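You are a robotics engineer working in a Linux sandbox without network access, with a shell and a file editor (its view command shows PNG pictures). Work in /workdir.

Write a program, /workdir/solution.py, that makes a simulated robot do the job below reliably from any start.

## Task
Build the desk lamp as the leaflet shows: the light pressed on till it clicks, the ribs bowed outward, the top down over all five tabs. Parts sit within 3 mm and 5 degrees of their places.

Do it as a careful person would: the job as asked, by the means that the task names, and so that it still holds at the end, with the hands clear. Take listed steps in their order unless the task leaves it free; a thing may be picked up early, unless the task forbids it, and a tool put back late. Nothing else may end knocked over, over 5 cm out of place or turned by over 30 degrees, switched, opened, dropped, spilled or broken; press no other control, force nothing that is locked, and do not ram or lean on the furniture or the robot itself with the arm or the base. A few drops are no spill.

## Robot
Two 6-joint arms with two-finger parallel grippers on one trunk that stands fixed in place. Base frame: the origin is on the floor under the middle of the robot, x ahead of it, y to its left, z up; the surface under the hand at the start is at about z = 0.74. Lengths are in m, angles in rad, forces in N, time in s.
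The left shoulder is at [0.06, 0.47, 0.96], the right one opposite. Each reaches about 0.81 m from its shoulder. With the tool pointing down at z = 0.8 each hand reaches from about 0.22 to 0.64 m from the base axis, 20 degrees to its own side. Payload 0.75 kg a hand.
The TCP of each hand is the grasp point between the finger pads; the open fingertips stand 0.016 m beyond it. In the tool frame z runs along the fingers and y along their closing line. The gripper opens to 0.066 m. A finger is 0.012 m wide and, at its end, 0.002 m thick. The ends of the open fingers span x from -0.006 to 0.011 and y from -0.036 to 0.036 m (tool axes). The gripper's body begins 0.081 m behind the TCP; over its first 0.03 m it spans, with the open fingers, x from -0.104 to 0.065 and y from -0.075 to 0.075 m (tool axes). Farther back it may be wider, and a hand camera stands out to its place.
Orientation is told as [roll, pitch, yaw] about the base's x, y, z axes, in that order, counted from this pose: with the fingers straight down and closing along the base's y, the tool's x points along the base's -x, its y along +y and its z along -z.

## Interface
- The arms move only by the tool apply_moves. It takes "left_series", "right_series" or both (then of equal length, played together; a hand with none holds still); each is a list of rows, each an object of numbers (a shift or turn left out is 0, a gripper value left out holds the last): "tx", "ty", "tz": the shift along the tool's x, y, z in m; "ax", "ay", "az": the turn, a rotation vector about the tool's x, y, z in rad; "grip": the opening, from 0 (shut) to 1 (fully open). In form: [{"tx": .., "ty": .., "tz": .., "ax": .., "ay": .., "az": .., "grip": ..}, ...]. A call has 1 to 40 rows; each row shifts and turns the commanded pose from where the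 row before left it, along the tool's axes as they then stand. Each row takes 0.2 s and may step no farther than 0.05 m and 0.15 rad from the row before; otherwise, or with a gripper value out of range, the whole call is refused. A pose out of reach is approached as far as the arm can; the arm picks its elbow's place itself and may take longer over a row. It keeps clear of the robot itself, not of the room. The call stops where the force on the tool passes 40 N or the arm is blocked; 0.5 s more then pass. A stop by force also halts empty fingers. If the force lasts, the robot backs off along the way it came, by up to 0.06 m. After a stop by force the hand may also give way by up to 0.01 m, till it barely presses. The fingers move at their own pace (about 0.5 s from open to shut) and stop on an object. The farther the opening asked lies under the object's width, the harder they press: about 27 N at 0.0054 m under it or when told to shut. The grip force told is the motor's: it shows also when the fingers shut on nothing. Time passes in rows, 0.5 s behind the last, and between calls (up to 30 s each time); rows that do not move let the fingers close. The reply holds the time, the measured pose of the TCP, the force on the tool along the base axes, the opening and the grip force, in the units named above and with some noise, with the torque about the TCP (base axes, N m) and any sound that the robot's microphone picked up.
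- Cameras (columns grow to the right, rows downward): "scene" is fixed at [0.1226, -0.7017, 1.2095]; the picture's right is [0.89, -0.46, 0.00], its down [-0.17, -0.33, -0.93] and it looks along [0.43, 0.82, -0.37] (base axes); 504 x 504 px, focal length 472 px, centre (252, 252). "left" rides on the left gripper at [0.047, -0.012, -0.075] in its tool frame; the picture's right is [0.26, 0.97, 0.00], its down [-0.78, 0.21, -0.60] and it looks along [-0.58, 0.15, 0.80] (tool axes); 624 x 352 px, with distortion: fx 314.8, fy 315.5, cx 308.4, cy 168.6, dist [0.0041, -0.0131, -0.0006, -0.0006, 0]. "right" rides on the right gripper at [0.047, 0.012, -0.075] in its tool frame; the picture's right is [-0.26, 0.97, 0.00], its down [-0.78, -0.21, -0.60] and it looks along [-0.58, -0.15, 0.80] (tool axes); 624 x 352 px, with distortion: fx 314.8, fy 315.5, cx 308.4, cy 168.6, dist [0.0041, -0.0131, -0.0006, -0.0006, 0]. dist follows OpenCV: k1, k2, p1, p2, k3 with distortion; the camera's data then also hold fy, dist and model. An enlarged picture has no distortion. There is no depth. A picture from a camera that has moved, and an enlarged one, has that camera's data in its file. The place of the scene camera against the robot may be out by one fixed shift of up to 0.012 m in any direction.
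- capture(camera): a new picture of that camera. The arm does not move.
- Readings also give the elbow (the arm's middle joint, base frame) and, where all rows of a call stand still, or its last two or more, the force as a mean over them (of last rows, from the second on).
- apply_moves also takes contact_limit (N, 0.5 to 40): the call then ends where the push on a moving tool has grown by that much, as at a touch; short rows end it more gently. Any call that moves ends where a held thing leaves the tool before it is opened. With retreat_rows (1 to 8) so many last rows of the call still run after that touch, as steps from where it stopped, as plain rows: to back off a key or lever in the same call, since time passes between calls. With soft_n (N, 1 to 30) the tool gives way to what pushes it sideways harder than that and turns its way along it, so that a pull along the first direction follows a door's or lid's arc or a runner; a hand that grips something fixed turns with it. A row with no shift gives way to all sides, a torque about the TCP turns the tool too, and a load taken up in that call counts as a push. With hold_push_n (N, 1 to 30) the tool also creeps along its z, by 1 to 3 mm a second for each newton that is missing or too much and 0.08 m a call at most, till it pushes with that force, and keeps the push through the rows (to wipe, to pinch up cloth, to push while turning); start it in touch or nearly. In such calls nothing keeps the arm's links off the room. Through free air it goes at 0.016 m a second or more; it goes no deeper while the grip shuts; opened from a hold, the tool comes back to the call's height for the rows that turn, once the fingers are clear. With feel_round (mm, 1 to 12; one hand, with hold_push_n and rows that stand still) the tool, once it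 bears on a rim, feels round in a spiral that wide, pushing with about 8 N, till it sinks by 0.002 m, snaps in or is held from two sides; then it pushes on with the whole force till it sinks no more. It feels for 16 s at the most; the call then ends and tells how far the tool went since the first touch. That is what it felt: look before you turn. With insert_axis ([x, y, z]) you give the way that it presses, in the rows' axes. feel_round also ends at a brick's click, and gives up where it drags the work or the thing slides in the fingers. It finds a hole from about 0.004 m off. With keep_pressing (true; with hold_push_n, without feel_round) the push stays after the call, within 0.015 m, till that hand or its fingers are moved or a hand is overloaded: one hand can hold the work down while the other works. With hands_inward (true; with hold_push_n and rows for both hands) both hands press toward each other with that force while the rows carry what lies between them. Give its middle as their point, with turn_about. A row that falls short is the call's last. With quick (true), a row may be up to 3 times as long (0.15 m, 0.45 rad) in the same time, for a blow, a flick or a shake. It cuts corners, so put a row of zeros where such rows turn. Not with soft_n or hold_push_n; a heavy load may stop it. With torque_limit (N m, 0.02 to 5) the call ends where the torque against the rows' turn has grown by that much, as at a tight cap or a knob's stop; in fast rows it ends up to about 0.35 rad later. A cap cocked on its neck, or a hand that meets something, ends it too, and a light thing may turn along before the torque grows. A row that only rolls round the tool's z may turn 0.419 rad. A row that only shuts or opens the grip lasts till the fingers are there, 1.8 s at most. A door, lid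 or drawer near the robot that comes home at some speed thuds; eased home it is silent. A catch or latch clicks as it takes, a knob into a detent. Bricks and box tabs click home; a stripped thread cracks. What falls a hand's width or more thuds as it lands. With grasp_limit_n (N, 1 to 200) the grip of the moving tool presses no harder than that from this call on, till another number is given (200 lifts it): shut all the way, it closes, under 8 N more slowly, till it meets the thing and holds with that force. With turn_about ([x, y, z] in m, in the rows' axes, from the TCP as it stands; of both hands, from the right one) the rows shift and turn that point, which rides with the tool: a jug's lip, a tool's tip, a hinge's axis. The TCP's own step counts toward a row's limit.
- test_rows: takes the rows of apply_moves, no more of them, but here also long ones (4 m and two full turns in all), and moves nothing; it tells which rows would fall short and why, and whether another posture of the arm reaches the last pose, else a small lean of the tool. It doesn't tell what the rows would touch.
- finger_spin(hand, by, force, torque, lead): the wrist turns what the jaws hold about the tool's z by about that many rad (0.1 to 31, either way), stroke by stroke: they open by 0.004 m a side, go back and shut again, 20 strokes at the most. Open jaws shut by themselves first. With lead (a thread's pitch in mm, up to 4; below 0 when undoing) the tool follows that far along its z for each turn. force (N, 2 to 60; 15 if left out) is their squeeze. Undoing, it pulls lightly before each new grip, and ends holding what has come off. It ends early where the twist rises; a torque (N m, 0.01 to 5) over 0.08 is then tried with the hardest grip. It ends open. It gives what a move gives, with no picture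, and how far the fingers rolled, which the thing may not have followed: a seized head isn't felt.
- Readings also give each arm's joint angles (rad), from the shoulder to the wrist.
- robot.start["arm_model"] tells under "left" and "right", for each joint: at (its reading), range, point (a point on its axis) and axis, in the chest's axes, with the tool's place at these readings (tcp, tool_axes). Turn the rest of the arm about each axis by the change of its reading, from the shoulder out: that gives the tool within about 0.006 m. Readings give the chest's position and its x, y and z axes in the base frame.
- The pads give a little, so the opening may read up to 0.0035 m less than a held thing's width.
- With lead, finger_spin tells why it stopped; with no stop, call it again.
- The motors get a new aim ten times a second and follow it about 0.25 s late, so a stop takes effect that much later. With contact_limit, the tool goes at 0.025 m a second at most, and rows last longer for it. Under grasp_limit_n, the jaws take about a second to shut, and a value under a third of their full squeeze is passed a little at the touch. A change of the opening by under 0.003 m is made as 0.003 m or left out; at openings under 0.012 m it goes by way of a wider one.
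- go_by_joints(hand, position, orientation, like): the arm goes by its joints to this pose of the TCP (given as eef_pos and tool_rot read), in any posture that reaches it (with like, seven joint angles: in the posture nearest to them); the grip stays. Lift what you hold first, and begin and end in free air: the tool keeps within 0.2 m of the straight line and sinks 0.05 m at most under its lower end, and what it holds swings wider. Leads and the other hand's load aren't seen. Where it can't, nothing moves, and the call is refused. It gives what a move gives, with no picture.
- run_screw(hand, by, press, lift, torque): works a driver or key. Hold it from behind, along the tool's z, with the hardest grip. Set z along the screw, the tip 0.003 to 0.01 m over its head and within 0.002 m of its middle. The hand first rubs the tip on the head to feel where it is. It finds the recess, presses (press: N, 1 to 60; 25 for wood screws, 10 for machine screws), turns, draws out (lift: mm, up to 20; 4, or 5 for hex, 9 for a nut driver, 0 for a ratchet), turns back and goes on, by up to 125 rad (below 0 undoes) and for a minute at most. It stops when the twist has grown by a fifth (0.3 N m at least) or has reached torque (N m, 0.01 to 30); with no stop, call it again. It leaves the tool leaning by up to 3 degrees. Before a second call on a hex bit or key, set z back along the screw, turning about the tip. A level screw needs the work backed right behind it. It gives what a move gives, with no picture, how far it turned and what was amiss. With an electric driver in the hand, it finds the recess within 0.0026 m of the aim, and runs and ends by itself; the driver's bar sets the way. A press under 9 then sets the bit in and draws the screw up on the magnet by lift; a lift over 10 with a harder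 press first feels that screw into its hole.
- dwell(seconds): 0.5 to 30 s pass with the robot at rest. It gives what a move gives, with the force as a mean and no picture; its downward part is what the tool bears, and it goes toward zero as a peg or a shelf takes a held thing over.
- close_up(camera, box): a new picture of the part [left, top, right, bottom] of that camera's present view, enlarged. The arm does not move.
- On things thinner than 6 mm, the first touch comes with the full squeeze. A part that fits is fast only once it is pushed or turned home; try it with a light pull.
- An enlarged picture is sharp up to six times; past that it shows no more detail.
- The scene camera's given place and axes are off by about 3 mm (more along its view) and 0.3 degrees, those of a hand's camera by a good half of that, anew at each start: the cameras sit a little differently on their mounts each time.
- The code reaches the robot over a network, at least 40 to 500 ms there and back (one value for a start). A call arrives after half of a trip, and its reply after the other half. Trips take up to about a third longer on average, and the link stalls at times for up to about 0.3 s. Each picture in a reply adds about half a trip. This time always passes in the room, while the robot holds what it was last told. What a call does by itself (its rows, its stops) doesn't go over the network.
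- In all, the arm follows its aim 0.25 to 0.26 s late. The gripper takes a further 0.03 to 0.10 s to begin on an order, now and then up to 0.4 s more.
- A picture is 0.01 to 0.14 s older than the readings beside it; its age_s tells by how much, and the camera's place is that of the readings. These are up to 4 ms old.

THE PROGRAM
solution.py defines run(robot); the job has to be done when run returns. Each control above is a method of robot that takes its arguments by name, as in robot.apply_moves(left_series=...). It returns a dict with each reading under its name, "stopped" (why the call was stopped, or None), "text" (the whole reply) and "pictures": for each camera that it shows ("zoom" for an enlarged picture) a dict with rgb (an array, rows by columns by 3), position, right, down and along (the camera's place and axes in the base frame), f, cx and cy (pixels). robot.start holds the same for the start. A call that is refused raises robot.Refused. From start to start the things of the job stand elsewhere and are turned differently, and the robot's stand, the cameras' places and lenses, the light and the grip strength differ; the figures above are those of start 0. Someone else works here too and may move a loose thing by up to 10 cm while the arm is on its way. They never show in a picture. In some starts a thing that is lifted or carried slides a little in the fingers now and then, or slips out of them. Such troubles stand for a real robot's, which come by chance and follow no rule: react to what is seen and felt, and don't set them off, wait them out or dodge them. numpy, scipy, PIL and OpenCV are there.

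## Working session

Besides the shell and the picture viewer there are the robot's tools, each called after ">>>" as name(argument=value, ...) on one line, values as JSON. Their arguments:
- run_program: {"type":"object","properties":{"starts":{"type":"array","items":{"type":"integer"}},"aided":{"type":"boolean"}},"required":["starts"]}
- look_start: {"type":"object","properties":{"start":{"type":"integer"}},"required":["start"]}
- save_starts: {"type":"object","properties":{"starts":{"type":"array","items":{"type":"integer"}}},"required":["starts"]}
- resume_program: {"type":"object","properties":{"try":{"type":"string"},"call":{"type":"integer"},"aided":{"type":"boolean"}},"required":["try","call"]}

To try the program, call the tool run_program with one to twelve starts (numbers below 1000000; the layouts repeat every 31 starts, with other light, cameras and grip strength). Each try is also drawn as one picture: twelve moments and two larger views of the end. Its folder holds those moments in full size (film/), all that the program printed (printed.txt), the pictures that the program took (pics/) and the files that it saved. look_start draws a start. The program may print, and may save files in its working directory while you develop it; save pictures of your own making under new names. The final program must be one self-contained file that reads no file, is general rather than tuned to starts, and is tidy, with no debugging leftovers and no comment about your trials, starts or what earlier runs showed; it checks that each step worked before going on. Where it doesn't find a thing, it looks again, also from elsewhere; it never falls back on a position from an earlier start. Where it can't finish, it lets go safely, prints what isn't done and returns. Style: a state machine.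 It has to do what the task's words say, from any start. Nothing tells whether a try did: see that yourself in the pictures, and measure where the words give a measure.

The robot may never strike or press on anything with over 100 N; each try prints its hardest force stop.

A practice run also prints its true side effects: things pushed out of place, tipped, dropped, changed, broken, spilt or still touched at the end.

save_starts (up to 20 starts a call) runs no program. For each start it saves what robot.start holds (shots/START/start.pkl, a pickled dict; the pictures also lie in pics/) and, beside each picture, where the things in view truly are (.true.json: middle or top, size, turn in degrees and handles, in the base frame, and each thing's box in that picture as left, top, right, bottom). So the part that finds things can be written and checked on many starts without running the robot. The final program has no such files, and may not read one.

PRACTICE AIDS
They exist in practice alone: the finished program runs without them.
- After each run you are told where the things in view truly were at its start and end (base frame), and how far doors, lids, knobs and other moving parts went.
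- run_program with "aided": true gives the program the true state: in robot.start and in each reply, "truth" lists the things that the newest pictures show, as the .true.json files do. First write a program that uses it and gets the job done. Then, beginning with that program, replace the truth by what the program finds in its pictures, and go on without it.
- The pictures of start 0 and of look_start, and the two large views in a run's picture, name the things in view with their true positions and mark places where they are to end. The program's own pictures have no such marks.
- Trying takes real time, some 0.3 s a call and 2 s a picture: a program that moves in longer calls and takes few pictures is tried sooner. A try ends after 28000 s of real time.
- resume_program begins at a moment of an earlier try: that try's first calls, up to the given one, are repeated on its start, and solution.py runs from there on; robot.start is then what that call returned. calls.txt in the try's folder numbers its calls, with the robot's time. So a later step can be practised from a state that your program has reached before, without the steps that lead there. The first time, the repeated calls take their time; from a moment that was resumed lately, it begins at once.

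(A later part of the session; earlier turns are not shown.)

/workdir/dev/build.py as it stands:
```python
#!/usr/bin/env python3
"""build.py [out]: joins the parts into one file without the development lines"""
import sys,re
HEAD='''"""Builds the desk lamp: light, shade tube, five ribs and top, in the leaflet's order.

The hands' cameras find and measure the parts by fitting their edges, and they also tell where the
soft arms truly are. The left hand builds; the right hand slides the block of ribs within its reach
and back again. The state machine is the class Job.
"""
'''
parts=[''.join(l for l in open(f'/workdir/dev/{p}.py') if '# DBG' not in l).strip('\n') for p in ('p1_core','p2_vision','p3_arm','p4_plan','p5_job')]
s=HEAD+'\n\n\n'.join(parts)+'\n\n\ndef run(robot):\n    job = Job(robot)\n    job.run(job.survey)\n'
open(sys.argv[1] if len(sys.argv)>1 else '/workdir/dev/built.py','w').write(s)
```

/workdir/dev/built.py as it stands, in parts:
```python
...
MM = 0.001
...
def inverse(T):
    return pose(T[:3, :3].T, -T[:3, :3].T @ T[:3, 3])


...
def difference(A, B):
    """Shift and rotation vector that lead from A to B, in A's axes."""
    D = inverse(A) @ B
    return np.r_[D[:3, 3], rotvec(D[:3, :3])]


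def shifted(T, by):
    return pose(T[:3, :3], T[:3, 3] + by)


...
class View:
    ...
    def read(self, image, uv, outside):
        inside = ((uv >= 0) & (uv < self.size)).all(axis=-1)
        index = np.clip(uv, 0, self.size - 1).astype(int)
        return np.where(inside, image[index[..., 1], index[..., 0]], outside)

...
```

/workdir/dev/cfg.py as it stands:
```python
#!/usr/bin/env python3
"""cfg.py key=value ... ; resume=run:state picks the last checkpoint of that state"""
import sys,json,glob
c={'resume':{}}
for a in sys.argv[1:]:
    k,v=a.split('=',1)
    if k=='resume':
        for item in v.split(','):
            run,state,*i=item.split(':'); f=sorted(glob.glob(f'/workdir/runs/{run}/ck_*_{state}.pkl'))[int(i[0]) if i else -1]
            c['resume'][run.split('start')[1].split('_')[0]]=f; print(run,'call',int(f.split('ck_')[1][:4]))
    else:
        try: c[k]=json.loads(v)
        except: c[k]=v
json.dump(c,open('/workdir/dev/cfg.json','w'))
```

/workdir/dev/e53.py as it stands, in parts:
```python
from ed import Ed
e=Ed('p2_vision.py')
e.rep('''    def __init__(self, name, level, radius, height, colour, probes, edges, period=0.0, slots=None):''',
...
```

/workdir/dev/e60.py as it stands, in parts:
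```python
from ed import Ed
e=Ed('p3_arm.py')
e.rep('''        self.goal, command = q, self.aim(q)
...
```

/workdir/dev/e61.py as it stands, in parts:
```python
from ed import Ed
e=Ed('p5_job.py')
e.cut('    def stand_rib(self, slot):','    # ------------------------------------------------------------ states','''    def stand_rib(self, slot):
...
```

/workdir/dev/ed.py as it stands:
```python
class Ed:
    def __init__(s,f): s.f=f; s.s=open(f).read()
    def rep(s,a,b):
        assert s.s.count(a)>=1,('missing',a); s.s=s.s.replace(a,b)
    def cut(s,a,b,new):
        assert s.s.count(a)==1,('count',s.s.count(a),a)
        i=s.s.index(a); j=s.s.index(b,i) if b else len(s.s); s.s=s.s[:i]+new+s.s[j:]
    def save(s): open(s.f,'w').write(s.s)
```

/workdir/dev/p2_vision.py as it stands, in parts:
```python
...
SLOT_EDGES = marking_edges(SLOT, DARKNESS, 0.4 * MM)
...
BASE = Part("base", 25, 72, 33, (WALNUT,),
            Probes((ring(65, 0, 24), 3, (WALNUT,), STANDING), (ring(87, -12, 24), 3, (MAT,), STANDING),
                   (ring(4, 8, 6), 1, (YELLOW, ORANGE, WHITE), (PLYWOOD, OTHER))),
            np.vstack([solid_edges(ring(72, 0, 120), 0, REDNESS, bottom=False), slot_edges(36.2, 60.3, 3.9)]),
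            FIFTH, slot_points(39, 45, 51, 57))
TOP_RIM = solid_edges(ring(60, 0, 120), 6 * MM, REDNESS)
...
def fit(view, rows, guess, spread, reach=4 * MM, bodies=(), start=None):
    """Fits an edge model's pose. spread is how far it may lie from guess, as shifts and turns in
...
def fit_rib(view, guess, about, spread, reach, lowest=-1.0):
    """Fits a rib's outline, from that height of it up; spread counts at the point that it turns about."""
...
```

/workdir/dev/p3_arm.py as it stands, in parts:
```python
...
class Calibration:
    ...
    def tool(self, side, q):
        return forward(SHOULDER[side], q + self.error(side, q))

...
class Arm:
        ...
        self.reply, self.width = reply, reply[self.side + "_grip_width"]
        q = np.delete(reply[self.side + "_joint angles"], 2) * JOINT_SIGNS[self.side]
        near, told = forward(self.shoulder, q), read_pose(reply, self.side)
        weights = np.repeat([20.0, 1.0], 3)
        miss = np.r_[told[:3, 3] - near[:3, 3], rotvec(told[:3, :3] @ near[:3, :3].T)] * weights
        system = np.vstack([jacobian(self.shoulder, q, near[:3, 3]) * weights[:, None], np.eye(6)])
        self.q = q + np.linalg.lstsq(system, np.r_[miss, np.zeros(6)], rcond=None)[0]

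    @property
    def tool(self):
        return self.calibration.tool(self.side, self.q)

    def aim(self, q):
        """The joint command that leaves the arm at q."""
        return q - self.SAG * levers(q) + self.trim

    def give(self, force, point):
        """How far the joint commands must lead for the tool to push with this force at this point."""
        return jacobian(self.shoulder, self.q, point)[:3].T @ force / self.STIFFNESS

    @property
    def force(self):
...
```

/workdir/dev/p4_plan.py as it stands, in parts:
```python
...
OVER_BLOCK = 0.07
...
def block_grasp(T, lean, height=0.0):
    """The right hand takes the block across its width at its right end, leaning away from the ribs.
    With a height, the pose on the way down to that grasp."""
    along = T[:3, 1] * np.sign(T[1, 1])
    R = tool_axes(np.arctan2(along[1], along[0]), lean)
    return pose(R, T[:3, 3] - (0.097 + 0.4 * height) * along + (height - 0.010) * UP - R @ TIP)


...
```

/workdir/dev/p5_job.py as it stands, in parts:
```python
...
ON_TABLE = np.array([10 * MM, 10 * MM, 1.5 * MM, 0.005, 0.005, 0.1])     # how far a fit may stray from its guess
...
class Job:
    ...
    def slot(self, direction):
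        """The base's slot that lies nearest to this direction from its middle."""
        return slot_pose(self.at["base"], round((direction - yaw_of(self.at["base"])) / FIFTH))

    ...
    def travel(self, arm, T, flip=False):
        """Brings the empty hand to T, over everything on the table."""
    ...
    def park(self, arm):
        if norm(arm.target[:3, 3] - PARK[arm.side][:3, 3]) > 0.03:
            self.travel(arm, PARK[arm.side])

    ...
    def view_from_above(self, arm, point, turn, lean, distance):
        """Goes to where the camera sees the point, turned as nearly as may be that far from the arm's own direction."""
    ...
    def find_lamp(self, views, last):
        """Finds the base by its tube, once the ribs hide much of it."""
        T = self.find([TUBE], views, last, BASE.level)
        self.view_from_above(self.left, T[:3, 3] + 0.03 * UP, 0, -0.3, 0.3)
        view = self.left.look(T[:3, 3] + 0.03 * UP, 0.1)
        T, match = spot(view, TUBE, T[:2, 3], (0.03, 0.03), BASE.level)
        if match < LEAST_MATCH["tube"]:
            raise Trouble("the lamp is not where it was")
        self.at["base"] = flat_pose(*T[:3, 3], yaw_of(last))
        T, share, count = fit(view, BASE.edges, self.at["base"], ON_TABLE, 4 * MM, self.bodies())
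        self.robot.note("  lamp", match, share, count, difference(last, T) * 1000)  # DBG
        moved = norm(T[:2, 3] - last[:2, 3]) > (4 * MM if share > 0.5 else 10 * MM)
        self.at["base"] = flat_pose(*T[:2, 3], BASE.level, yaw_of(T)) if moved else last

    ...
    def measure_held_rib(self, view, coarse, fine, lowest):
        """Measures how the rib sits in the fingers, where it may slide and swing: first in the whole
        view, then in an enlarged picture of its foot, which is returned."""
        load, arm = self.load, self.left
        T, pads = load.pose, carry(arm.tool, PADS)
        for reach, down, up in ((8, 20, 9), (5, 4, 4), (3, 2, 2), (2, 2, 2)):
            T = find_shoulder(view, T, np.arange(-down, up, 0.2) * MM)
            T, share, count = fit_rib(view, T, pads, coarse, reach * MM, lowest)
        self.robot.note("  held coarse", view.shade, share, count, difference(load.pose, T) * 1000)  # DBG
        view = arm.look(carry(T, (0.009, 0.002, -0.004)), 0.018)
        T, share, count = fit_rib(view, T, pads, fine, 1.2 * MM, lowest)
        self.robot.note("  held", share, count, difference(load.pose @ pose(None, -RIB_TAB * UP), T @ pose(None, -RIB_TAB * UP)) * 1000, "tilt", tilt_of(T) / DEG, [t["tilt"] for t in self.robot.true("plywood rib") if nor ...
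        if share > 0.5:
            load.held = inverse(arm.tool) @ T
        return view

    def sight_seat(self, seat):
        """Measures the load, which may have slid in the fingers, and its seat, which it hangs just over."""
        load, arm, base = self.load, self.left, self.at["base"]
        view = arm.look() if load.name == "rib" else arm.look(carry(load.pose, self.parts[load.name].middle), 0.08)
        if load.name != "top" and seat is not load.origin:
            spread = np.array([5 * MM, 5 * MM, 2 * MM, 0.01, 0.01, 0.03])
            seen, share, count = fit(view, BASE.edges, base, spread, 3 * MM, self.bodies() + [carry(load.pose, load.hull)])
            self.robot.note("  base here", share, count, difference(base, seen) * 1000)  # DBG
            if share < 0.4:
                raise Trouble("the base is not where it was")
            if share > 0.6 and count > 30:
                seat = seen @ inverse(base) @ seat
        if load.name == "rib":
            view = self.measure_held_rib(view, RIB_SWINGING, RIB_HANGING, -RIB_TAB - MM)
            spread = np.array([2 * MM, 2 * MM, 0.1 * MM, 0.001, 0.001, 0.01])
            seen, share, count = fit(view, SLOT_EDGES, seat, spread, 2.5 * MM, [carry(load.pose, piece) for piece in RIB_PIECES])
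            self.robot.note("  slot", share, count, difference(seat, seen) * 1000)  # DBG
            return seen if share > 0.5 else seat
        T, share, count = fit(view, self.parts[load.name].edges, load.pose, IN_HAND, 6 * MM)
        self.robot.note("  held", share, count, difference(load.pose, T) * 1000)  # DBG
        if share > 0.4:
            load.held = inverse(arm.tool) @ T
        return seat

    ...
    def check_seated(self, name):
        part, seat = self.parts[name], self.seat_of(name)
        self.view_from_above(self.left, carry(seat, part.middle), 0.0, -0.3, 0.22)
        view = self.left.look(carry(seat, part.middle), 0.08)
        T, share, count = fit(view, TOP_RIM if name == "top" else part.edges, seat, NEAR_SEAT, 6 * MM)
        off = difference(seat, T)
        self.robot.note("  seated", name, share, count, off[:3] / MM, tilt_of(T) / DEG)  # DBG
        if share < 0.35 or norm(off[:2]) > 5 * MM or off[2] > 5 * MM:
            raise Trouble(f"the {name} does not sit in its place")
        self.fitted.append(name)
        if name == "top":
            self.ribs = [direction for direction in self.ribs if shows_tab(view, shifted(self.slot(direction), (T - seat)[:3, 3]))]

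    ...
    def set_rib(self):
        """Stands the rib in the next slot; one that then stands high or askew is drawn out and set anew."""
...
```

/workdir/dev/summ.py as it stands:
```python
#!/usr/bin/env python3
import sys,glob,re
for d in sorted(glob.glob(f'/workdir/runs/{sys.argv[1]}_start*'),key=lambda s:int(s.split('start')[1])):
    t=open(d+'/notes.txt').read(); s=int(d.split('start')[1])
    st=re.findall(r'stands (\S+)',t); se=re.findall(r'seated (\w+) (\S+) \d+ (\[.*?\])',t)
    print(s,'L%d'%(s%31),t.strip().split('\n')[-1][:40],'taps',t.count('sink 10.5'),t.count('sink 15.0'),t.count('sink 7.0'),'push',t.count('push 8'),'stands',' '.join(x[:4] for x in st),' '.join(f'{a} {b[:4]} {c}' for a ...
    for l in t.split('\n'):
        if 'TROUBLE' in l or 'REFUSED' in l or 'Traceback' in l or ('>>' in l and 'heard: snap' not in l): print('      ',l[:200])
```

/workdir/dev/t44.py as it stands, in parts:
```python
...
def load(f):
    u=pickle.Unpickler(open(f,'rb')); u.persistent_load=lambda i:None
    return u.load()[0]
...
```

```bash
cd /workdir/dev; cat /workdir/runs/055_start79/notes.txt | cut -c1-150 | grep -v "settle\|held\|base here" | tail -62
```

```text
243|417 resumed (np.float64(0.005132655926503658), '/workdir/runs/053_start79/ck_0243_set_rib.pkl') /workdir/runs/055_start79
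243|417 ## recover with rib in hand
243|417   bring at 0.996
247|423   slot 0.875 70 [0.8 -0.1 -0.0 0.0 -0.0 -4.7]
251|433   sink 10.5 [0.9 1.5 15.2] [0.24 0.10 -0.12] [-1.4 1.5 4.7]
255|436   slot 0.521 75 [0.9 -0.5 -0.0 0.0 -0.0 -5.7]
258|444   sink 10.5 [1.2 0.2 9.9] [-0.11 -0.20 -0.08] [1.9 -0.8 -0.4]
259|446   sink 6.5 [3.0 -1.4 4.1] [-0.31 -0.43 -0.06] [-0.70 0.60 -0.70]
260|448   sink -3.0 [1.17 0.75 -0.35] [0.01 -0.11 -0.10] [-0.4 0.9 4.0]
284|476   spotted tube 0.547 [437.6 289.5 765.0]
286|479   lamp 0.438 0.974 187 [1.0 0.3 -0.3 2.2 0.1 0.8]
286|479   spotted block 0.598 [371.1 82.4 760.0]
286|479   spotted top 0.839 [584.0 438.0 746.0]
286|479 ## take_rib
288|491   measure block 0.759 [0.68 0.70] 318 d [-1.9 -0.8 2.8] tilt 0.417
293|499   rib 0.738 59 [-0.06 1.43 -1.06] [-0.03 0.29 0.80]
298|509   before [-2.0 -1.1 -2.5 3.9 -3.7 -0.4]
301|513 ## set_rib
301|513   bring at 1.016
305|522   slot 1.000 72 [0.2 -0.1 0.0 0.0 0.1 -3.2]
309|532   sink 10.5 [-0.1 1.4 11.0] [0.03 0.05 -0.32] [1.0 -1.7 -0.9]
310|534   sink 6.5 [-0.1 1.6 6.1] [-0.06 0.04 -0.24] [0.60 -0.30 -1.00]
311|535   sink -3.0 [0.16 -0.76 0.60] [-0.31 -0.08 -0.25] [-0.6 0.6 5.8]
316|542   stands 0.975 [0.98 0.85 0.82] [0.2 -0.2 -1.9] [-0.08 -0.31 -0.30]
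316|542 ## take_rib
319|547   measure block 0.740 [0.73 0.72] 304 d [-0.4 1.4 2.7] tilt 0.375
325|557   rib 0.704 57 [0.21 1.48 -0.92] [0.01 0.15 0.13]
330|566   before [0.7 0.6 -0.7 0.7 0.8 -1.7]
333|571   bring at 0.994
334|575 ## give up
345|593 ## end
```

```bash
cd /workdir/dev; cat > x60.py <<'E'
from p5_job import *
def experiment(job):
    note=job.robot.note
    real=job.measure_standing_rib; n=[0]
    def fake(slot):
        n[0]+=1; T=real(slot)
        return shifted(T,(slot[2,3]-T[2,3]+3.1*MM)*UP) if n[0]==1 else T
    job.measure_standing_rib=fake
    job.set_rib()
    # the halfway swing
    arm=job.right; job.park(job.left)
    job.view_from_above(arm, job.at["block"][:3, 3] + 0.03 * UP, 0, -0.2, 0.36)
    sw=arm.swing; c=[0]
    def bad(q):
        c[0]+=1
        if c[0]==1: raise job.robot.Refused('x')
        sw(q); note('swung',q,arm.tool[:3,3]*1000)
    arm.swing=bad
    job.travel(arm, block_grasp(job.at["block"], 0.93, OVER_BLOCK+0.16), True)
    c[0]=0; job.park(arm)
E
```

```text
(no output)
```

>>> resume_program(try="053_start79", call=243)

```text
start 79: the program ran to its end; ended at 499 s after 44 calls; force stops 0; side effects: none; picture: runs/056_start79/film.png
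truly, at the start (base frame, m): lamp base middle [0.421, 0.152, 0.756], turned 76.0 degrees; shade tube middle [0.396, 0.01, 0.795], turned -89.0 degrees; plywood rib middle [0.57, -0.165, 0.816], turned 166.0 degrees; plywood rib middle [0.559, -0.209, 0.816], turned 166.0 degrees; plywood rib middle [0.547, -0.254, 0.816], turned 166.0 degrees; plywood rib middle [0.536, -0.299, 0.816], turned 166.0 degrees; plywood rib middle [0.525, -0.343, 0.816], turned 166.0 degrees; lamp top middle [0.571, 0.415, 0.753], turned 66.0 degrees; puck light middle [0.593, 0.084, 0.753], turned -98.0 degrees
truly, at the end (base frame, m): lamp base middle [0.425, 0.269, 0.756], turned 82.0 degrees; shade tube middle [0.425, 0.269, 0.82], turned -138.0 degrees; plywood rib middle [0.367, 0.159, 0.816], turned 166.0 degrees; plywood rib middle [0.356, 0.114, 0.816], turned 166.0 degrees; plywood rib middle [0.344, 0.07, 0.816], turned 166.0 degrees; plywood rib middle [0.449, 0.318, 0.82], turned 64.0 degrees; plywood rib middle [0.48, 0.261, 0.82], turned -8.0 degrees; lamp top middle [0.571, 0.415, 0.753], turned 66.0 degrees
```

```bash
cd /workdir/dev; cat /workdir/runs/056_start79/notes.txt | cut -c1-150 | grep -v "settle\|base here" | tail -62
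```

```text
243|417 resumed (np.float64(0.005132655926503658), '/workdir/runs/053_start79/ck_0243_set_rib.pkl') /workdir/runs/056_start79
243|417   bring at 1.006
246|426   held coarse 3.1 0.742 118 [0.2 -0.1 0.2 -1.0 -3.0 0.1]
247|426   held 0.953 143 [0.1 -0.4 0.2 -7.6 -1.7 -4.5] tilt 0.707 []
247|426   slot 0.986 142 [0.1 -0.2 0.0 -0.0 0.1 -4.0]
250|433   sink 10.5 [0.2 1.2 9.9] [0.08 -0.01 -0.03] [-0.4 0.5 -1.9]
251|435   sink 6.5 [0.1 0.8 6.3] [-0.09 -0.04 -0.08] [1.8 -1.1 -0.7]
252|437   sink -3.0 [-0.14 0.79 -0.34] [-0.29 -0.06 -0.11] [-0.90 0.30 0.90]
257|443   stands 0.961 [0.96 0.84 0.82] [0.4 0.1 -1.7] [0.01 -0.33 0.02]
262|453   before [-0.8 -1.0 -0.2 -1.4 3.4 2.3]
263|453   held coarse 2.7 0.948 109 [-0.5 -0.8 -3.2 -14.4 0.1 3.4]
264|453   held 0.972 106 [-0.4 -1.0 -3.2 -13.1 0.2 8.1] tilt 0.928 []
265|457   bring at 1.011
268|463   held coarse 2.9 0.648 107 [-0.00 0.10 -0.03 0.65 0.04 0.21]
269|463   held 0.987 149 [-0.1 1.0 -0.0 10.5 1.3 -6.4] tilt 0.421 []
269|463   slot 0.958 138 [0.2 -0.0 0.0 -0.0 0.1 -2.8]
273|473   sink 10.5 [-0.1 0.1 9.9] [0.24 -0.17 -0.05] [1.00 -0.50 -0.80]
274|475   sink 6.5 [-0.3 0.4 6.3] [0.11 -0.15 -0.05] [-1.00 -0.70 -0.90]
275|477   sink -3.0 [-0.14 -0.50 -0.43] [-0.20 -0.10 0.00] [-0.70 1.30 1.30]
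280|483   stands 0.980 [0.98 0.82 0.78] [0.68 -0.32 -1.33] [0.03 -0.16 0.06]
284|492 swung [0.91 0.29 1.44 -0.97 0.60 0.85] [496.9 -60.9 1088.8]
285|494 swung [0.7 -0.0 2.1 -1.9 -0.6 1.6] [328.3 -113.4 991.1]
286|496 swung [0.4 -0.2 2.1 -1.0 0.4 0.9] [493.7 -368.8 1062.1]
287|498 swung [0.1 -0.3 2.0 0.0 1.5 0.1] [308.9 -449.7 1026.1]
```

```bash
cd /workdir/dev; ./cfg.py; cat > lint.py <<'E'
import ast,sys,re,collections
src=open('/workdir/dev/built.py').read(); tree=ast.parse(src)
loads=collections.Counter(n.id for n in ast.walk(tree) if isinstance(n,ast.Name) and isinstance(n.ctx,ast.Load))
attrs=collections.Counter(n.attr for n in ast.walk(tree) if isinstance(n,ast.Attribute) and isinstance(n.ctx,ast.Load))
for n in tree.body:
    names=[]
    if isinstance(n,(ast.FunctionDef,ast.ClassDef)): names=[n.name]
    elif isinstance(n,ast.Assign): names=[x.id for t in n.targets for x in ast.walk(t) if isinstance(x,ast.Name)]
    elif isinstance(n,(ast.Import,ast.ImportFrom)): names=[a.asname or a.name for a in n.names]
    for x in names:
        if not loads[x] and x!='run': print('unused global',x)
    if isinstance(n,ast.ClassDef):
        for m in n.body:
            nm=[m.name] if isinstance(m,ast.FunctionDef) else [t.id for t in getattr(m,'targets',[]) if isinstance(t,ast.Name)]
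            for x in nm:
                if not attrs[x] and not x.startswith('__'): print('unused member',n.name,x)
for n in ast.walk(tree):
    if isinstance(n,ast.Attribute) and isinstance(n.ctx,ast.Store) and not attrs[n.attr]: print('unused attr',n.attr,n.lineno)
    if isinstance(n,ast.FunctionDef):
        used={x.id for x in ast.walk(n) if isinstance(x,ast.Name) and isinstance(x.ctx,ast.Load)}
        for x in ast.walk(n):
            if isinstance(x,ast.Name) and isinstance(x.ctx,ast.Store) and x.id not in used and x.id!='_': print('unused local',n.name,x.id,x.lineno)
        for a in n.args.args:
            if a.arg not in used and a.arg!='self': print('unused arg',n.name,a.arg)
print(max(len(l) for l in src.split('\n')),sum(len(l)>130 for l in src.split('\n')),src.count('\n'))
E
./build.py; python3 lint.py; grep -n "share, count\|share, _" built.py | cut -c1-140
```

```text
unused member Arm force
unused local find_lamp count 1384
unused local measure_held_rib count 1445
unused local measure_held_rib count 1443
unused local check_seated count 1792
137 6 1870
596:    T, share, count = fit(view, rows, guess @ pivot, spread, reach)
597:    return T @ inverse(pivot), share, count
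712:    tool, share, _ = fit(view, fingers, np.eye(4), np.repeat([2 * MM, 0.002], 3), 5 * MM)
1313:            T, share, count = fit(view, BASE.edges, T, ANYHOW, 6 * MM, self.bodies())
1384:        T, share, count = fit(view, BASE.edges, self.at["base"], ON_TABLE, 4 * MM, self.bodies())
1403:        T, share, count = max(fits, key=lambda result: result[2])
1417:        T, share, count = fit(view, RIB_EDGES[RIB_EDGES[:, 2] > MM], guess, spread, 5 * MM, behind)
1430:            T, share, _ = max(fits, key=lambda result: result[1] - 15 * (result[0][2, 3] - slot[2, 3]))
1443:            T, share, count = fit_rib(view, T, pads, coarse, reach * MM, lowest)
1445:        T, share, count = fit_rib(view, T, pads, fine, 1.2 * MM, lowest)
1456:            seen, share, count = fit(view, BASE.edges, base, spread, 3 * MM, self.bodies() + [carry(load.pose, load.hull)])
1464:            seen, share, count = fit(view, SLOT_EDGES, seat, spread, 2.5 * MM, [carry(load.pose, piece) for piece in RIB_PIECES])
1466:        T, share, count = fit(view, self.parts[load.name].edges, load.pose, IN_HAND, 6 * MM)
1792:        T, share, count = fit(view, TOP_RIM if name == "top" else part.edges, seat, NEAR_SEAT, 6 * MM)
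```

```bash
cd /workdir/dev; cat > e62.py <<'E'
from ed import Ed
e=Ed('p5_job.py')
e.rep('T, share, count = fit(view, BASE.edges, self.at["base"], ON_TABLE','T, share, _ = fit(view, BASE.edges, self.at["base"], ON_TABLE')
e.rep('"  lamp", match, share, count,','"  lamp", match, share, _,')
e.rep('T, share, count = fit_rib(view, T, pads, coarse','T, share = fit_rib(view, T, pads, coarse')
e.rep('view.shade, share, count,','view.shade, share,')
e.rep('T, share, count = fit_rib(view, T, pads, fine','T, share = fit_rib(view, T, pads, fine')
e.rep('"  held", share, count, difference(load.pose @','"  held", share, difference(load.pose @')
e.rep('seen, share, count = fit(view, SLOT_EDGES','seen, share, _ = fit(view, SLOT_EDGES')
e.rep('"  slot", share, count,','"  slot", share, _,')
e.rep('T, share, count = fit(view, self.parts[load.name].edges','T, share, _ = fit(view, self.parts[load.name].edges')
e.rep('"  held", share, count, difference(load.pose, T)','"  held", share, _, difference(load.pose, T)')
e.rep('T, share, count = fit(view, TOP_RIM','T, share, _ = fit(view, TOP_RIM')
e.rep('"  seated", name, share, count,','"  seated", name, share, _,')
e.rep('T, share = fit_rib(view, T, pads, coarse, reach * MM, lowest)','T, _ = fit_rib(view, T, pads, coarse, reach * MM, lowest)')
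e.rep('view.shade, share,','view.shade, _,')
e.save()
e=Ed('p2_vision.py')
e.rep('''    T, share, count = fit(view, rows, guess @ pivot, spread, reach)
    return T @ inverse(pivot), share, count''','''    T, share, _ = fit(view, rows, guess @ pivot, spread, reach)
    return T @ inverse(pivot), share''')
e.save()
e=Ed('p3_arm.py')
e.rep('''    @property
    def force(self):
        """The force on the tool."""
        return np.array(self.reply.get(self.side + "_mean force", self.reply[self.side + "_wrist_force"]))

''','''    @property  # DBG
    def force(self):  # DBG
        return np.array(self.reply.get(self.side + "_mean force", self.reply[self.side + "_wrist_force"]))  # DBG
    # DBG
''')
e.save()
E
python3 e62.py; ./build.py; python3 lint.py; cat cfg.json; cat /workdir/solution.py
```

```text
137 6 1865
{"resume": {}}import sys; sys.path.insert(0,'/workdir/dev')
import harness, p5_job
def run(robot): harness.main(robot,p5_job.Job)
```

>>> run_program(starts=[64,65,66,67,68,69,70,71,72,73,81,82])

```text
start 64: the program ran to its end; ended at 803 s after 476 calls; force stops 0; side effects: none; picture: runs/057_start64/film.png
truly, at the start (base frame, m): lamp base middle [0.503, 0.165, 0.756], turned 63.0 degrees; shade tube middle [0.634, 0.378, 0.795], turned -87.0 degrees; plywood rib middle [0.519, -0.062, 0.816], turned -174.0 degrees; plywood rib middle [0.524, -0.107, 0.816], turned -174.0 degrees; plywood rib middle [0.528, -0.153, 0.816], turned -174.0 degrees; plywood rib middle [0.533, -0.199, 0.816], turned -174.0 degrees; plywood rib middle [0.537, -0.245, 0.816], turned -174.0 degrees; lamp top middle [0.416, 0.473, 0.753], turned -96.0 degrees; puck light middle [0.355, 0.092, 0.753], turned -85.0 degrees
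truly, at the end (base frame, m): lamp base middle [0.463, 0.299, 0.756], turned 45.0 degrees; shade tube middle [0.463, 0.299, 0.82], turned -79.0 degrees; plywood rib middle [0.502, 0.26, 0.82], turned -45.0 degrees; plywood rib middle [0.438, 0.251, 0.82], turned -118.0 degrees; plywood rib middle [0.409, 0.308, 0.82], turned 171.0 degrees; plywood rib middle [0.455, 0.354, 0.82], turned 99.0 degrees; plywood rib middle [0.512, 0.324, 0.82], turned 27.0 degrees; lamp top middle [0.463, 0.3, 0.892], turned -99.0 degrees
take_part: the tube is not where it was
set_round: the left arm fell short: stopped in row 6 (left hand): the held thing left the tool; the commanded pose is now the measured one
The lamp is built.

start 65: the program ran to its end; ended at 764 s after 435 calls; force stops 0; side effects: none; picture: runs/057_start65/film.png
truly, at the start (base frame, m): lamp base middle [0.416, 0.034, 0.756], turned 138.0 degrees; shade tube middle [0.576, 0.037, 0.795], turned -25.0 degrees; plywood rib middle [0.398, -0.123, 0.816], turned -169.0 degrees; plywood rib middle [0.407, -0.168, 0.816], turned -169.0 degrees; plywood rib middle [0.416, -0.213, 0.816], turned -169.0 degrees; plywood rib middle [0.425, -0.258, 0.816], turned -169.0 degrees; plywood rib middle [0.434, -0.303, 0.816], turned -169.0 degrees; lamp top middle [0.674, 0.299, 0.753], turned 114.0 degrees; puck light middle [0.487, 0.238, 0.753], turned 58.0 degrees; slotted block middle [0.422, -0.212, 0.75], turned -79.0 degrees
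truly, at the end (base frame, m): lamp base middle [0.42, 0.253, 0.756], turned 153.0 degrees; shade tube middle [0.42, 0.254, 0.82], turned -17.0 degrees; plywood rib middle [0.429, 0.199, 0.82], turned -81.0 degrees; plywood rib middle [0.372, 0.228, 0.82], turned -153.0 degrees; plywood rib middle [0.382, 0.291, 0.82], turned 135.0 degrees; plywood rib middle [0.445, 0.302, 0.82], turned 63.0 degrees; plywood rib middle [0.475, 0.245, 0.82], turned -9.0 degrees; lamp top middle [0.421, 0.253, 0.892], turned 153.0 degrees; slotted block middle [0.422, -0.208, 0.75], turned -78.0 degrees
The lamp is built.

start 66: the program ran to its end; ended at 695 s after 410 calls; force stops 0; side effects: none; picture: runs/057_start66/film.png
truly, at the start (base frame, m): lamp base middle [0.586, 0.119, 0.756], turned -97.0 degrees; shade tube middle [0.339, 0.233, 0.795], turned 1.0 degrees; plywood rib middle [0.404, 0.058, 0.816], turned 167.0 degrees; plywood rib middle [0.393, 0.013, 0.816], turned 167.0 degrees; plywood rib middle [0.383, -0.032, 0.816], turned 167.0 degrees; plywood rib middle [0.372, -0.077, 0.816], turned 167.0 degrees; plywood rib middle [0.362, -0.121, 0.816], turned 167.0 degrees; lamp top middle [0.589, 0.347, 0.753], turned -100.0 degrees; puck light middle [0.448, 0.148, 0.753], turned -143.0 degrees; slotted block middle [0.389, -0.033, 0.75], turned -103.0 degrees; leaflet middle [0.804, 0.125, 0.873], turned -92.0 degrees
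truly, at the end (base frame, m): lamp base middle [0.443, 0.282, 0.756], turned -115.0 degrees; shade tube middle [0.443, 0.282, 0.82], turned 15.0 degrees; plywood rib middle [0.47, 0.234, 0.82], turned -60.0 degrees; plywood rib middle [0.406, 0.241, 0.82], turned -132.0 degrees; plywood rib middle [0.393, 0.304, 0.82], turned 155.0 degrees; plywood rib middle [0.449, 0.336, 0.82], turned 83.0 degrees; plywood rib middle [0.496, 0.292, 0.82], turned 12.0 degrees; lamp top middle [0.443, 0.282, 0.892], turned 174.0 degrees
The lamp is built.

start 67: the program ran to its end; ended at 620 s after 380 calls; force stops 0; side effects: none; picture: runs/057_start67/film.png
truly, at the start (base frame, m): lamp base middle [0.579, 0.13, 0.756], turned -130.0 degrees; shade tube middle [0.413, 0.049, 0.795], turned -73.0 degrees; plywood rib middle [0.3, -0.053, 0.816], turned -146.0 degrees; plywood rib middle [0.325, -0.091, 0.816], turned -146.0 degrees; plywood rib middle [0.351, -0.129, 0.816], turned -146.0 degrees; plywood rib middle [0.377, -0.167, 0.816], turned -146.0 degrees; plywood rib middle [0.403, -0.206, 0.816], turned -146.0 degrees; lamp top middle [0.457, 0.501, 0.753], turned -91.0 degrees; puck light middle [0.328, 0.219, 0.753], turned 13.0 degrees; slotted block middle [0.357, -0.126, 0.75], turned -56.0 degrees
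truly, at the end (base frame, m): lamp base middle [0.428, 0.273, 0.756], turned -136.0 degrees; shade tube middle [0.427, 0.273, 0.82], turned -51.0 degrees; plywood rib middle [0.436, 0.219, 0.82], turned -82.0 degrees; plywood rib middle [0.379, 0.249, 0.82], turned -154.0 degrees; plywood rib middle [0.389, 0.312, 0.82], turned 134.0 degrees; plywood rib middle [0.453, 0.322, 0.82], turned 62.0 degrees; plywood rib middle [0.482, 0.264, 0.82], turned -10.0 degrees; lamp top middle [0.428, 0.273, 0.892], turned -136.0 degrees; slotted block middle [0.354, -0.126, 0.75], turned -55.0 degrees
The lamp is built.

start 68: the program ran to its end; ended at 661 s after 406 calls; force stops 0; side effects: none; picture: runs/057_start68/film.png
truly, at the start (base frame, m): lamp base middle [0.619, 0.098, 0.756], turned 81.0 degrees; shade tube middle [0.385, 0.279, 0.795], turned -164.0 degrees; plywood rib middle [0.42, 0.099, 0.816], turned 148.0 degrees; plywood rib middle [0.396, 0.06, 0.816], turned 148.0 degrees; plywood rib middle [0.372, 0.021, 0.816], turned 148.0 degrees; plywood rib middle [0.348, -0.018, 0.816], turned 148.0 degrees; plywood rib middle [0.323, -0.057, 0.816], turned 148.0 degrees; lamp top middle [0.591, 0.643, 0.753], turned 50.0 degrees; puck light middle [0.271, 0.311, 0.753], turned -42.0 degrees; slotted block middle [0.378, 0.018, 0.75], turned -122.0 degrees; leaflet middle [0.82, 0.239, 0.873], turned -89.0 degrees
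truly, at the end (base frame, m): lamp base middle [0.475, 0.347, 0.756], turned 92.0 degrees; shade tube middle [0.475, 0.347, 0.82], turned -146.0 degrees; plywood rib middle [0.495, 0.295, 0.82], turned -70.0 degrees; plywood rib middle [0.433, 0.313, 0.82], turned -141.0 degrees; plywood rib middle [0.43, 0.377, 0.82], turned 146.0 degrees; plywood rib middle [0.49, 0.4, 0.82], turned 74.0 degrees; plywood rib middle [0.53, 0.349, 0.82], turned 2.0 degrees; lamp top middle [0.476, 0.347, 0.892], turned -52.0 degrees
The lamp is built.

start 69: the program ran to its end; ended at 712 s after 417 calls; force stops 0; side effects: none; picture: runs/057_start69/film.png
truly, at the start (base frame, m): lamp base middle [0.483, 0.012, 0.756], turned -84.0 degrees; shade tube middle [0.329, 0.025, 0.795], turned 179.0 degrees; plywood rib middle [0.512, -0.118, 0.816], turned -167.0 degrees; plywood rib middle [0.522, -0.163, 0.816], turned -167.0 degrees; plywood rib middle [0.533, -0.207, 0.816], turned -167.0 degrees; plywood rib middle [0.544, -0.252, 0.816], turned -167.0 degrees; plywood rib middle [0.554, -0.297, 0.816], turned -167.0 degrees; lamp top middle [0.405, 0.184, 0.753], turned -2.0 degrees; puck light middle [0.557, 0.141, 0.753], turned -127.0 degrees
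truly, at the end (base frame, m): lamp base middle [0.443, 0.294, 0.756], turned -100.0 degrees; shade tube middle [0.443, 0.294, 0.82], turned -148.0 degrees; plywood rib middle [0.481, 0.254, 0.82], turned -46.0 degrees; plywood rib middle [0.417, 0.245, 0.82], turned -118.0 degrees; plywood rib middle [0.389, 0.303, 0.82], turned 170.0 degrees; plywood rib middle [0.435, 0.348, 0.82], turned 98.0 degrees; plywood rib middle [0.492, 0.318, 0.82], turned 26.0 degrees; lamp top middle [0.443, 0.294, 0.892], turned -28.0 degrees; slotted block middle [0.536, -0.202, 0.75], turned -76.0 degrees
The lamp is built.

start 70: the program ran to its end; ended at 781 s after 465 calls; force stops 0; side effects: none; picture: runs/057_start70/film.png
truly, at the start (base frame, m): lamp base middle [0.407, -0.032, 0.756], turned -63.0 degrees; shade tube middle [0.353, 0.183, 0.795], turned -128.0 degrees; plywood rib middle [0.56, -0.181, 0.816], turned 175.0 degrees; plywood rib middle [0.556, -0.227, 0.816], turned 175.0 degrees; plywood rib middle [0.553, -0.273, 0.816], turned 175.0 degrees; plywood rib middle [0.549, -0.318, 0.816], turned 175.0 degrees; plywood rib middle [0.545, -0.364, 0.816], turned 175.0 degrees; lamp top middle [0.509, 0.365, 0.753], turned 125.0 degrees; puck light middle [0.464, 0.155, 0.753], turned -118.0 degrees
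truly, at the end (base frame, m): lamp base middle [0.375, 0.272, 0.756], turned -67.0 degrees; shade tube middle [0.376, 0.272, 0.82], turned -113.0 degrees; plywood rib middle [0.325, 0.251, 0.82], turned -157.0 degrees; plywood rib middle [0.339, 0.314, 0.82], turned 131.0 degrees; plywood rib middle [0.404, 0.319, 0.82], turned 59.0 degrees; plywood rib middle [0.429, 0.26, 0.82], turned -13.0 degrees; lamp top middle [0.376, 0.272, 0.892], turned 77.0 degrees; slotted block middle [0.56, -0.272, 0.75], turned -95.0 degrees
take_part: the light is not where it was
The lamp is built.

start 71: the program ran to its end; ended at 719 s after 441 calls; force stops 0; side effects: none; picture: runs/057_start71/film.png
truly, at the start (base frame, m): lamp base middle [0.594, 0.043, 0.756], turned -177.0 degrees; shade tube middle [0.472, 0.28, 0.795], turned 5.0 degrees; plywood rib middle [0.555, -0.095, 0.816], turned 177.0 degrees; plywood rib middle [0.552, -0.141, 0.816], turned 177.0 degrees; plywood rib middle [0.55, -0.186, 0.816], turned 177.0 degrees; plywood rib middle [0.547, -0.232, 0.816], turned 177.0 degrees; plywood rib middle [0.545, -0.278, 0.816], turned 177.0 degrees; lamp top middle [0.504, 0.479, 0.753], turned -94.0 degrees; puck light middle [0.377, 0.031, 0.753], turned 63.0 degrees; slotted block middle [0.557, -0.187, 0.75], turned -93.0 degrees
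truly, at the end (base frame, m): lamp base middle [0.463, 0.321, 0.756], turned 171.0 degrees; shade tube middle [0.463, 0.321, 0.82], turned 27.0 degrees; plywood rib middle [0.488, 0.272, 0.82], turned -63.0 degrees; plywood rib middle [0.424, 0.282, 0.82], turned -135.0 degrees; plywood rib middle [0.414, 0.346, 0.82], turned 153.0 degrees; plywood rib middle [0.471, 0.375, 0.82], turned 81.0 degrees; plywood rib middle [0.517, 0.33, 0.82], turned 9.0 degrees; lamp top middle [0.463, 0.322, 0.892], turned -117.0 degrees
place_base: the left arm fell short: stopped in row 9 (left hand): the held thing left the tool; the commanded pose is now the measured one
The lamp is built.

start 72: the program ran to its end; ended at 717 s after 417 calls; force stops 0; side effects: none; picture: runs/057_start72/film.png
truly, at the start (base frame, m): lamp base middle [0.62, 0.093, 0.756], turned -130.0 degrees; shade tube middle [0.449, 0.012, 0.795], turned 98.0 degrees; plywood rib middle [0.509, -0.102, 0.816], turned 145.0 degrees; plywood rib middle [0.482, -0.139, 0.816], turned 145.0 degrees; plywood rib middle [0.456, -0.177, 0.816], turned 145.0 degrees; plywood rib middle [0.43, -0.215, 0.816], turned 145.0 degrees; plywood rib middle [0.403, -0.252, 0.816], turned 145.0 degrees; lamp top middle [0.422, 0.365, 0.753], turned -88.0 degrees; puck light middle [0.357, 0.18, 0.753], turned 96.0 degrees; slotted block middle [0.462, -0.181, 0.75], turned -125.0 degrees
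truly, at the end (base frame, m): lamp base middle [0.381, 0.202, 0.756], turned -138.0 degrees; shade tube middle [0.381, 0.202, 0.82], turned 108.0 degrees; plywood rib middle [0.386, 0.148, 0.82], turned -84.0 degrees; plywood rib middle [0.331, 0.18, 0.82], turned -156.0 degrees; plywood rib middle [0.344, 0.243, 0.82], turned 132.0 degrees; plywood rib middle [0.409, 0.25, 0.82], turned 60.0 degrees; plywood rib middle [0.434, 0.191, 0.82], turned -12.0 degrees; lamp top middle [0.381, 0.202, 0.892], turned -138.0 degrees; slotted block middle [0.465, -0.182, 0.75], turned -126.0 degrees
The lamp is built.

start 73: the program ran to its end; ended at 645 s after 376 calls; force stops 0; side effects: none; picture: runs/057_start73/film.png
truly, at the start (base frame, m): lamp base middle [0.561, 0.227, 0.756], turned 13.0 degrees; shade tube middle [0.522, 0.382, 0.795], turned 107.0 degrees; plywood rib middle [0.438, -0.014, 0.816], turned 176.0 degrees; plywood rib middle [0.435, -0.06, 0.816], turned 176.0 degrees; plywood rib middle [0.432, -0.106, 0.816], turned 176.0 degrees; plywood rib middle [0.428, -0.152, 0.816], turned 176.0 degrees; plywood rib middle [0.425, -0.197, 0.816], turned 176.0 degrees; lamp top middle [0.617, 0.521, 0.753], turned -34.0 degrees; puck light middle [0.338, 0.185, 0.753], turned -138.0 degrees; slotted block middle [0.438, -0.106, 0.75], turned -94.0 degrees
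truly, at the end (base frame, m): lamp base middle [0.44, 0.282, 0.756], turned 17.0 degrees; shade tube middle [0.439, 0.282, 0.82], turned 92.0 degrees; plywood rib middle [0.456, 0.229, 0.82], turned -73.0 degrees; plywood rib middle [0.395, 0.25, 0.82], turned -145.0 degrees; plywood rib middle [0.396, 0.315, 0.82], turned 143.0 degrees; plywood rib middle [0.458, 0.334, 0.82], turned 71.0 degrees; plywood rib middle [0.495, 0.281, 0.82], turned -1.0 degrees; lamp top middle [0.44, 0.282, 0.892], turned -127.0 degrees
The lamp is built.

start 81: the program ran to its end; ended at 655 s after 420 calls; force stops 0; side effects: none; picture: runs/057_start81/film.png
truly, at the start (base frame, m): lamp base middle [0.564, 0.117, 0.756], turned 93.0 degrees; shade tube middle [0.383, -0.035, 0.795], turned 88.0 degrees; plywood rib middle [0.424, -0.116, 0.816], turned 144.0 degrees; plywood rib middle [0.397, -0.153, 0.816], turned 144.0 degrees; plywood rib middle [0.37, -0.19, 0.816], turned 144.0 degrees; plywood rib middle [0.343, -0.227, 0.816], turned 144.0 degrees; plywood rib middle [0.316, -0.265, 0.816], turned 144.0 degrees; lamp top middle [0.447, 0.367, 0.753], turned 58.0 degrees; puck light middle [0.594, 0.311, 0.753], turned 105.0 degrees; slotted block middle [0.375, -0.194, 0.75], turned -126.0 degrees
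truly, at the end (base frame, m): lamp base middle [0.395, 0.218, 0.756], turned 89.0 degrees; shade tube middle [0.395, 0.218, 0.82], turned 109.0 degrees; plywood rib middle [0.412, 0.166, 0.82], turned -73.0 degrees; plywood rib middle [0.351, 0.186, 0.82], turned -144.0 degrees; plywood rib middle [0.351, 0.251, 0.82], turned 143.0 degrees; plywood rib middle [0.413, 0.27, 0.82], turned 71.0 degrees; plywood rib middle [0.45, 0.217, 0.82], turned 0.0 degrees; lamp top middle [0.396, 0.218, 0.892], turned 18.0 degrees; slotted block middle [0.372, -0.193, 0.75], turned -125.0 degrees
The lamp is built.

start 82: the program ran to its end; ended at 991 s after 542 calls; force stops 0; side effects: none; picture: runs/057_start82/film.png
truly, at the start (base frame, m): lamp base middle [0.625, 0.103, 0.756], turned 11.0 degrees; shade tube middle [0.53, 0.429, 0.795], turned -60.0 degrees; plywood rib middle [0.409, 0.09, 0.816], turned -177.0 degrees; plywood rib middle [0.411, 0.044, 0.816], turned -177.0 degrees; plywood rib middle [0.413, -0.002, 0.816], turned -177.0 degrees; plywood rib middle [0.415, -0.048, 0.816], turned -177.0 degrees; plywood rib middle [0.417, -0.094, 0.816], turned -177.0 degrees; lamp top middle [0.384, 0.337, 0.753], turned -10.0 degrees; puck light middle [0.394, 0.224, 0.753], turned 0.0 degrees; slotted block middle [0.42, -0.002, 0.75], turned -87.0 degrees; leaflet middle [0.824, 0.18, 0.873], turned -90.0 degrees
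truly, at the end (base frame, m): lamp base middle [0.466, 0.274, 0.756], turned 15.0 degrees; shade tube middle [0.465, 0.274, 0.82], turned -81.0 degrees; plywood rib middle [0.481, 0.221, 0.82], turned -75.0 degrees; plywood rib middle [0.42, 0.244, 0.82], turned -146.0 degrees; plywood rib middle [0.423, 0.308, 0.82], turned 141.0 degrees; plywood rib middle [0.485, 0.325, 0.82], turned 69.0 degrees; plywood rib middle [0.521, 0.271, 0.82], turned -3.0 degrees; lamp top middle [0.467, 0.274, 0.892], turned 16.0 degrees
place_base: the base is not where it was
The lamp is built.
```

```bash
cd /workdir/dev; ./summ.py 057
```

```text
64 L2 474|798 == finish real 1125 taps 8 1 1 push 1 stands 0.88 0.93 0.73 0.88 0.90 tube 0.95 [0.56 0.03 1.20] top 0.88 [-0.15 0.12 -1.45]
       122|202 !! TROUBLE take_part the tube is not where it was
       164|270   >> stopped in row 6 (left hand): the held thing left the tool; the commanded pose is now the measured one | 
       164|270 !! TROUBLE set_round the left arm fell short: stopped in row 6 (left hand): the held thing left the tool; the commanded pose is now the measured one
65 L3 433|758 == finish real 967 taps 5 1 1 push 1 stands 0.88 0.93 0.86 0.84 0.89 tube 0.91 [0.4 -0.1 1.6] top 0.94 [-0.28 -0.28 -1.19]
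66 L4 408|690 == finish real 955 taps 7 1 1 push 1 stands 0.88 0.90 0.84 0.85 0.85 tube 0.95 [0.35 0.33 1.02] top 0.92 [0.74 0.42 -1.41]
67 L5 378|615 == finish real 884 taps 6 1 1 push 1 stands 0.91 0.96 0.94 0.90 0.93 tube 0.91 [0.15 -0.91 0.95] top 0.91 [-0.88 -0.87 -0.24]
68 L6 404|656 == finish real 924 taps 9 1 1 push 1 stands 0.93 0.92 0.92 0.81 0.96 tube 0.95 [-0.18 0.32 1.02] top 0.84 [0.56 0.69 -0.93]
69 L7 415|706 == finish real 957 taps 6 1 1 push 1 stands 0.87 0.94 0.84 0.88 0.89 tube 0.92 [-0.29 0.51 1.24] top 0.85 [0.64 0.14 -0.67]
70 L8 463|776 == finish real 1044 taps 6 1 1 push 1 stands 0.92 0.96 0.91 0.94 0.91 tube 0.92 [0.20 -0.51 1.23] top 0.93 [0.39 -0.41 -1.14]
       136|225 !! TROUBLE take_part the light is not where it was
71 L9 439|714 == finish real 985 taps 5 1 1 push 1 stands 0.84 0.89 0.83 0.88 0.86 tube 0.92 [0.23 0.07 1.15] top 0.87 [-0.41 0.42 -0.95]
       80|130   >> stopped in row 9 (left hand): the held thing left the tool; the commanded pose is now the measured one | 
       80|130 !! TROUBLE place_base the left arm fell short: stopped in row 9 (left hand): the held thing left the tool; the commanded pose is now the measured one
72 L10 415|711 == finish real 922 taps 5 1 1 push 1 stands 0.92 0.96 0.93 0.95 0.93 tube 0.94 [0.13 -0.31 1.17] top 0.79 [0.05 0.09 -0.91]
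73 L11 374|640 == finish real 851 taps 6 1 1 push 1 stands 0.84 0.91 0.85 0.82 0.83 tube 0.95 [0.70 0.65 1.06] top 0.86 [0.83 0.14 -1.02]
81 L19 418|648 == finish real 892 taps 5 1 1 push 1 stands 0.94 0.96 0.92 0.91 0.96 tube 0.95 [-0.11 0.43 1.00] top 0.88 [-0.04 -0.52 -0.64]
82 L20 540|985 == finish real 1236 taps 10 1 1 push 1 stands 0.87 0.87 0.84 0.84 0.87 tube 0.93 [0.01 0.61 1.34] top 0.82 [0.20 -0.55 -1.35]
       114|213 !! TROUBLE place_base the base is not where it was
```

```bash
cd /workdir/runs; grep -H "not where it was" 04*/notes.txt 05*/notes.txt | cut -c1-110 | awk '{print $1,$4,$6}' | column -c 200; ls -d 04*_* 05*_* | wc -l
```

```text
82bash: column: command not found
```

```bash
cd /workdir/runs; grep -H "not where it was" 04*/notes.txt 05*/notes.txt | sed 's#/notes.txt##' | awk '{printf "%s %s %s; ", $1,$4,$6}'; echo; for s in 053_start75 057_start82; do grep -B12 -A16 "not where" $s/notes.txt | grep -v settle | cut -c1-140; echo; done
```

```text
040_start10:112|186 press_light base; 040_start12:318|562 take_part top; 040_start13:127|228 take_part tube; 040_start15:50|81 place_base tube; 040_start5:155|282 take_rib block; 040_start6:42|72 place_base base; 040_start6:81|146 place_base base; 040_start7:68|118 place_base base; 040_start7:357|630 take_rib rib; 041_start18:163|264 take_part tube; 041_start6:74|128 place_base base; 041_start7:380|640 set_rib base; 047_start12:104|181 take_part light; 048_start50:340|545 take_rib rib; 048_start51:52|78 place_base top; 048_start54:55|88 place_base light; 049_start37:54|89 place_base base; 049_start40:387|673 take_part top; 049_start58:112|202 take_part light; 049_start61:47|74 place_base base; 049_start61:175|275 take_part tube; 049_start61:294|464 take_part tube; 049_start61:331|522 take_part tube;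 049_start61:408|640 take_part tube; 053_start107:164|290 take_part tube; 053_start108:164|244 take_part tube; 053_start75:126|218 press_light base; 053_start78:113|182 take_part light; 057_start64:122|202 take_part tube; 057_start70:136|225 take_part light; 057_start82:114|213 place_base base; 
108|189 == take_part real 257
113|196   measure light 1.000 [0.97 0.99] 75 d [3.8 -2.6 0.7] tilt 0.050
120|208   measure light 0.937 [0.96 0.95] 78 d [-1.3 0.6 1.8] tilt 0.081
121|211   at grasp [-0.5 -1.1 -1.5] [-0.31 -0.16 0.28]
122|212   gripped light 48.0 30.3
123|212   measure light 0.917 [0.85 0.88] 64 d [-1.6 -0.5 1.9] tilt 0.123
123|212   in hand light [3.4 -0.2 23.5]
123|212 == press_light real 285
123|212   bring at 0.804
126|218   base here 0.000 0 [0.00 0.00 0.00 0.00 0.00 0.00]
126|218 !! TROUBLE press_light the base is not where it was
126|218 == recover real 294
126|218   bring at 0.813
138|237 == survey real 314
152|252   spotted base 1.000 [386.4 265.7 765.0]
155|257   sight left 1.000 0.977 254 d [-0.56 0.37 -0.27] tilt 0.130 rise 0.194
158|261   sight left 1.000 0.978 221 d [-0.59 0.16 -0.28] tilt 0.118 rise 0.481
158|261   spotted block 0.825 [459.4 -167.6 760.0]
158|261   spotted light 0.979 [557.9 323.7 740.0]
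158|261   spotted top 1.000 [472.0 425.5 746.0]
158|261   spotted tube 0.853 [669.1 297.7 768.0]
162|287   tube True (0.9583333333333334, 138)
162|287 == decide real 399
162|287 == place_base real 400
166|292   measure base 1.000 [0.97 0.96] 229 d [-0.30 -0.30 -0.23] tilt 0.086
172|302   measure base 0.500 [0.95 0.94] 103 d [-0.08 0.11 -0.02] tilt 0.080

83|157 == decide real 225
83|157 == study_base real 225
87|164   sight left 1.000 0.904 235 d [4.4 -0.2 -0.8] tilt 0.240 rise 0.634
91|170   sight left 1.000 0.890 211 d [-0.15 0.27 -0.40] tilt 0.428 rise 1.364
95|177   sight left 1.000 0.920 219 d [-2.8 0.3 -0.1] tilt 0.312 rise 4.0
99|186   sight left 1.000 0.945 225 d [0.95 0.45 -0.34] tilt 0.154 rise 0.862
103|194   sight left 1.000 0.908 218 d [0.24 -0.07 -0.58] tilt 0.304 rise 0.986
103|194 == decide real 280
103|194 == place_base real 280
108|202   measure base 1.000 [0.89 0.91] 214 d [0.50 0.06 -0.31] tilt 0.103
114|213   measure base -0.054 [0.00] 0 d [0.00 0.00 0.00] tilt 0.000
114|213 !! TROUBLE place_base the base is not where it was
114|213 == recover real 306
120|224 == survey real 315
134|241   spotted base 0.982 [496.5 252.8 765.0]
137|245   sight left 1.000 0.900 234 d [-2.2 1.6 0.1] tilt 0.177 rise 0.267
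140|250   sight left 0.964 0.924 208 d [1.18 -1.40 -0.05] tilt 0.500 rise 3.8
140|250   spotted block 0.441 [418.3 0.5 760.0]
140|250   spotted light 1.000 [389.5 228.4 740.0]
140|250   spotted top 0.982 [329.0 352.0 746.0]
140|250   spotted tube 1.000 [554.0 443.2 768.0]
143|267   tube True (0.9652777777777778, 139)
143|267 == decide real 378
143|267 == place_base real 378
143|267   shift light left [355.0 200.0 740.0] (0.45, 0.0)
147|271   measure light 1.000 [1.00 1.00] 77 d [-1.3 1.5 -0.2] tilt 0.019
153|283   measure light 0.937 [0.99 0.96] 79 d [0.7 -1.5 1.2] tilt 0.060
```

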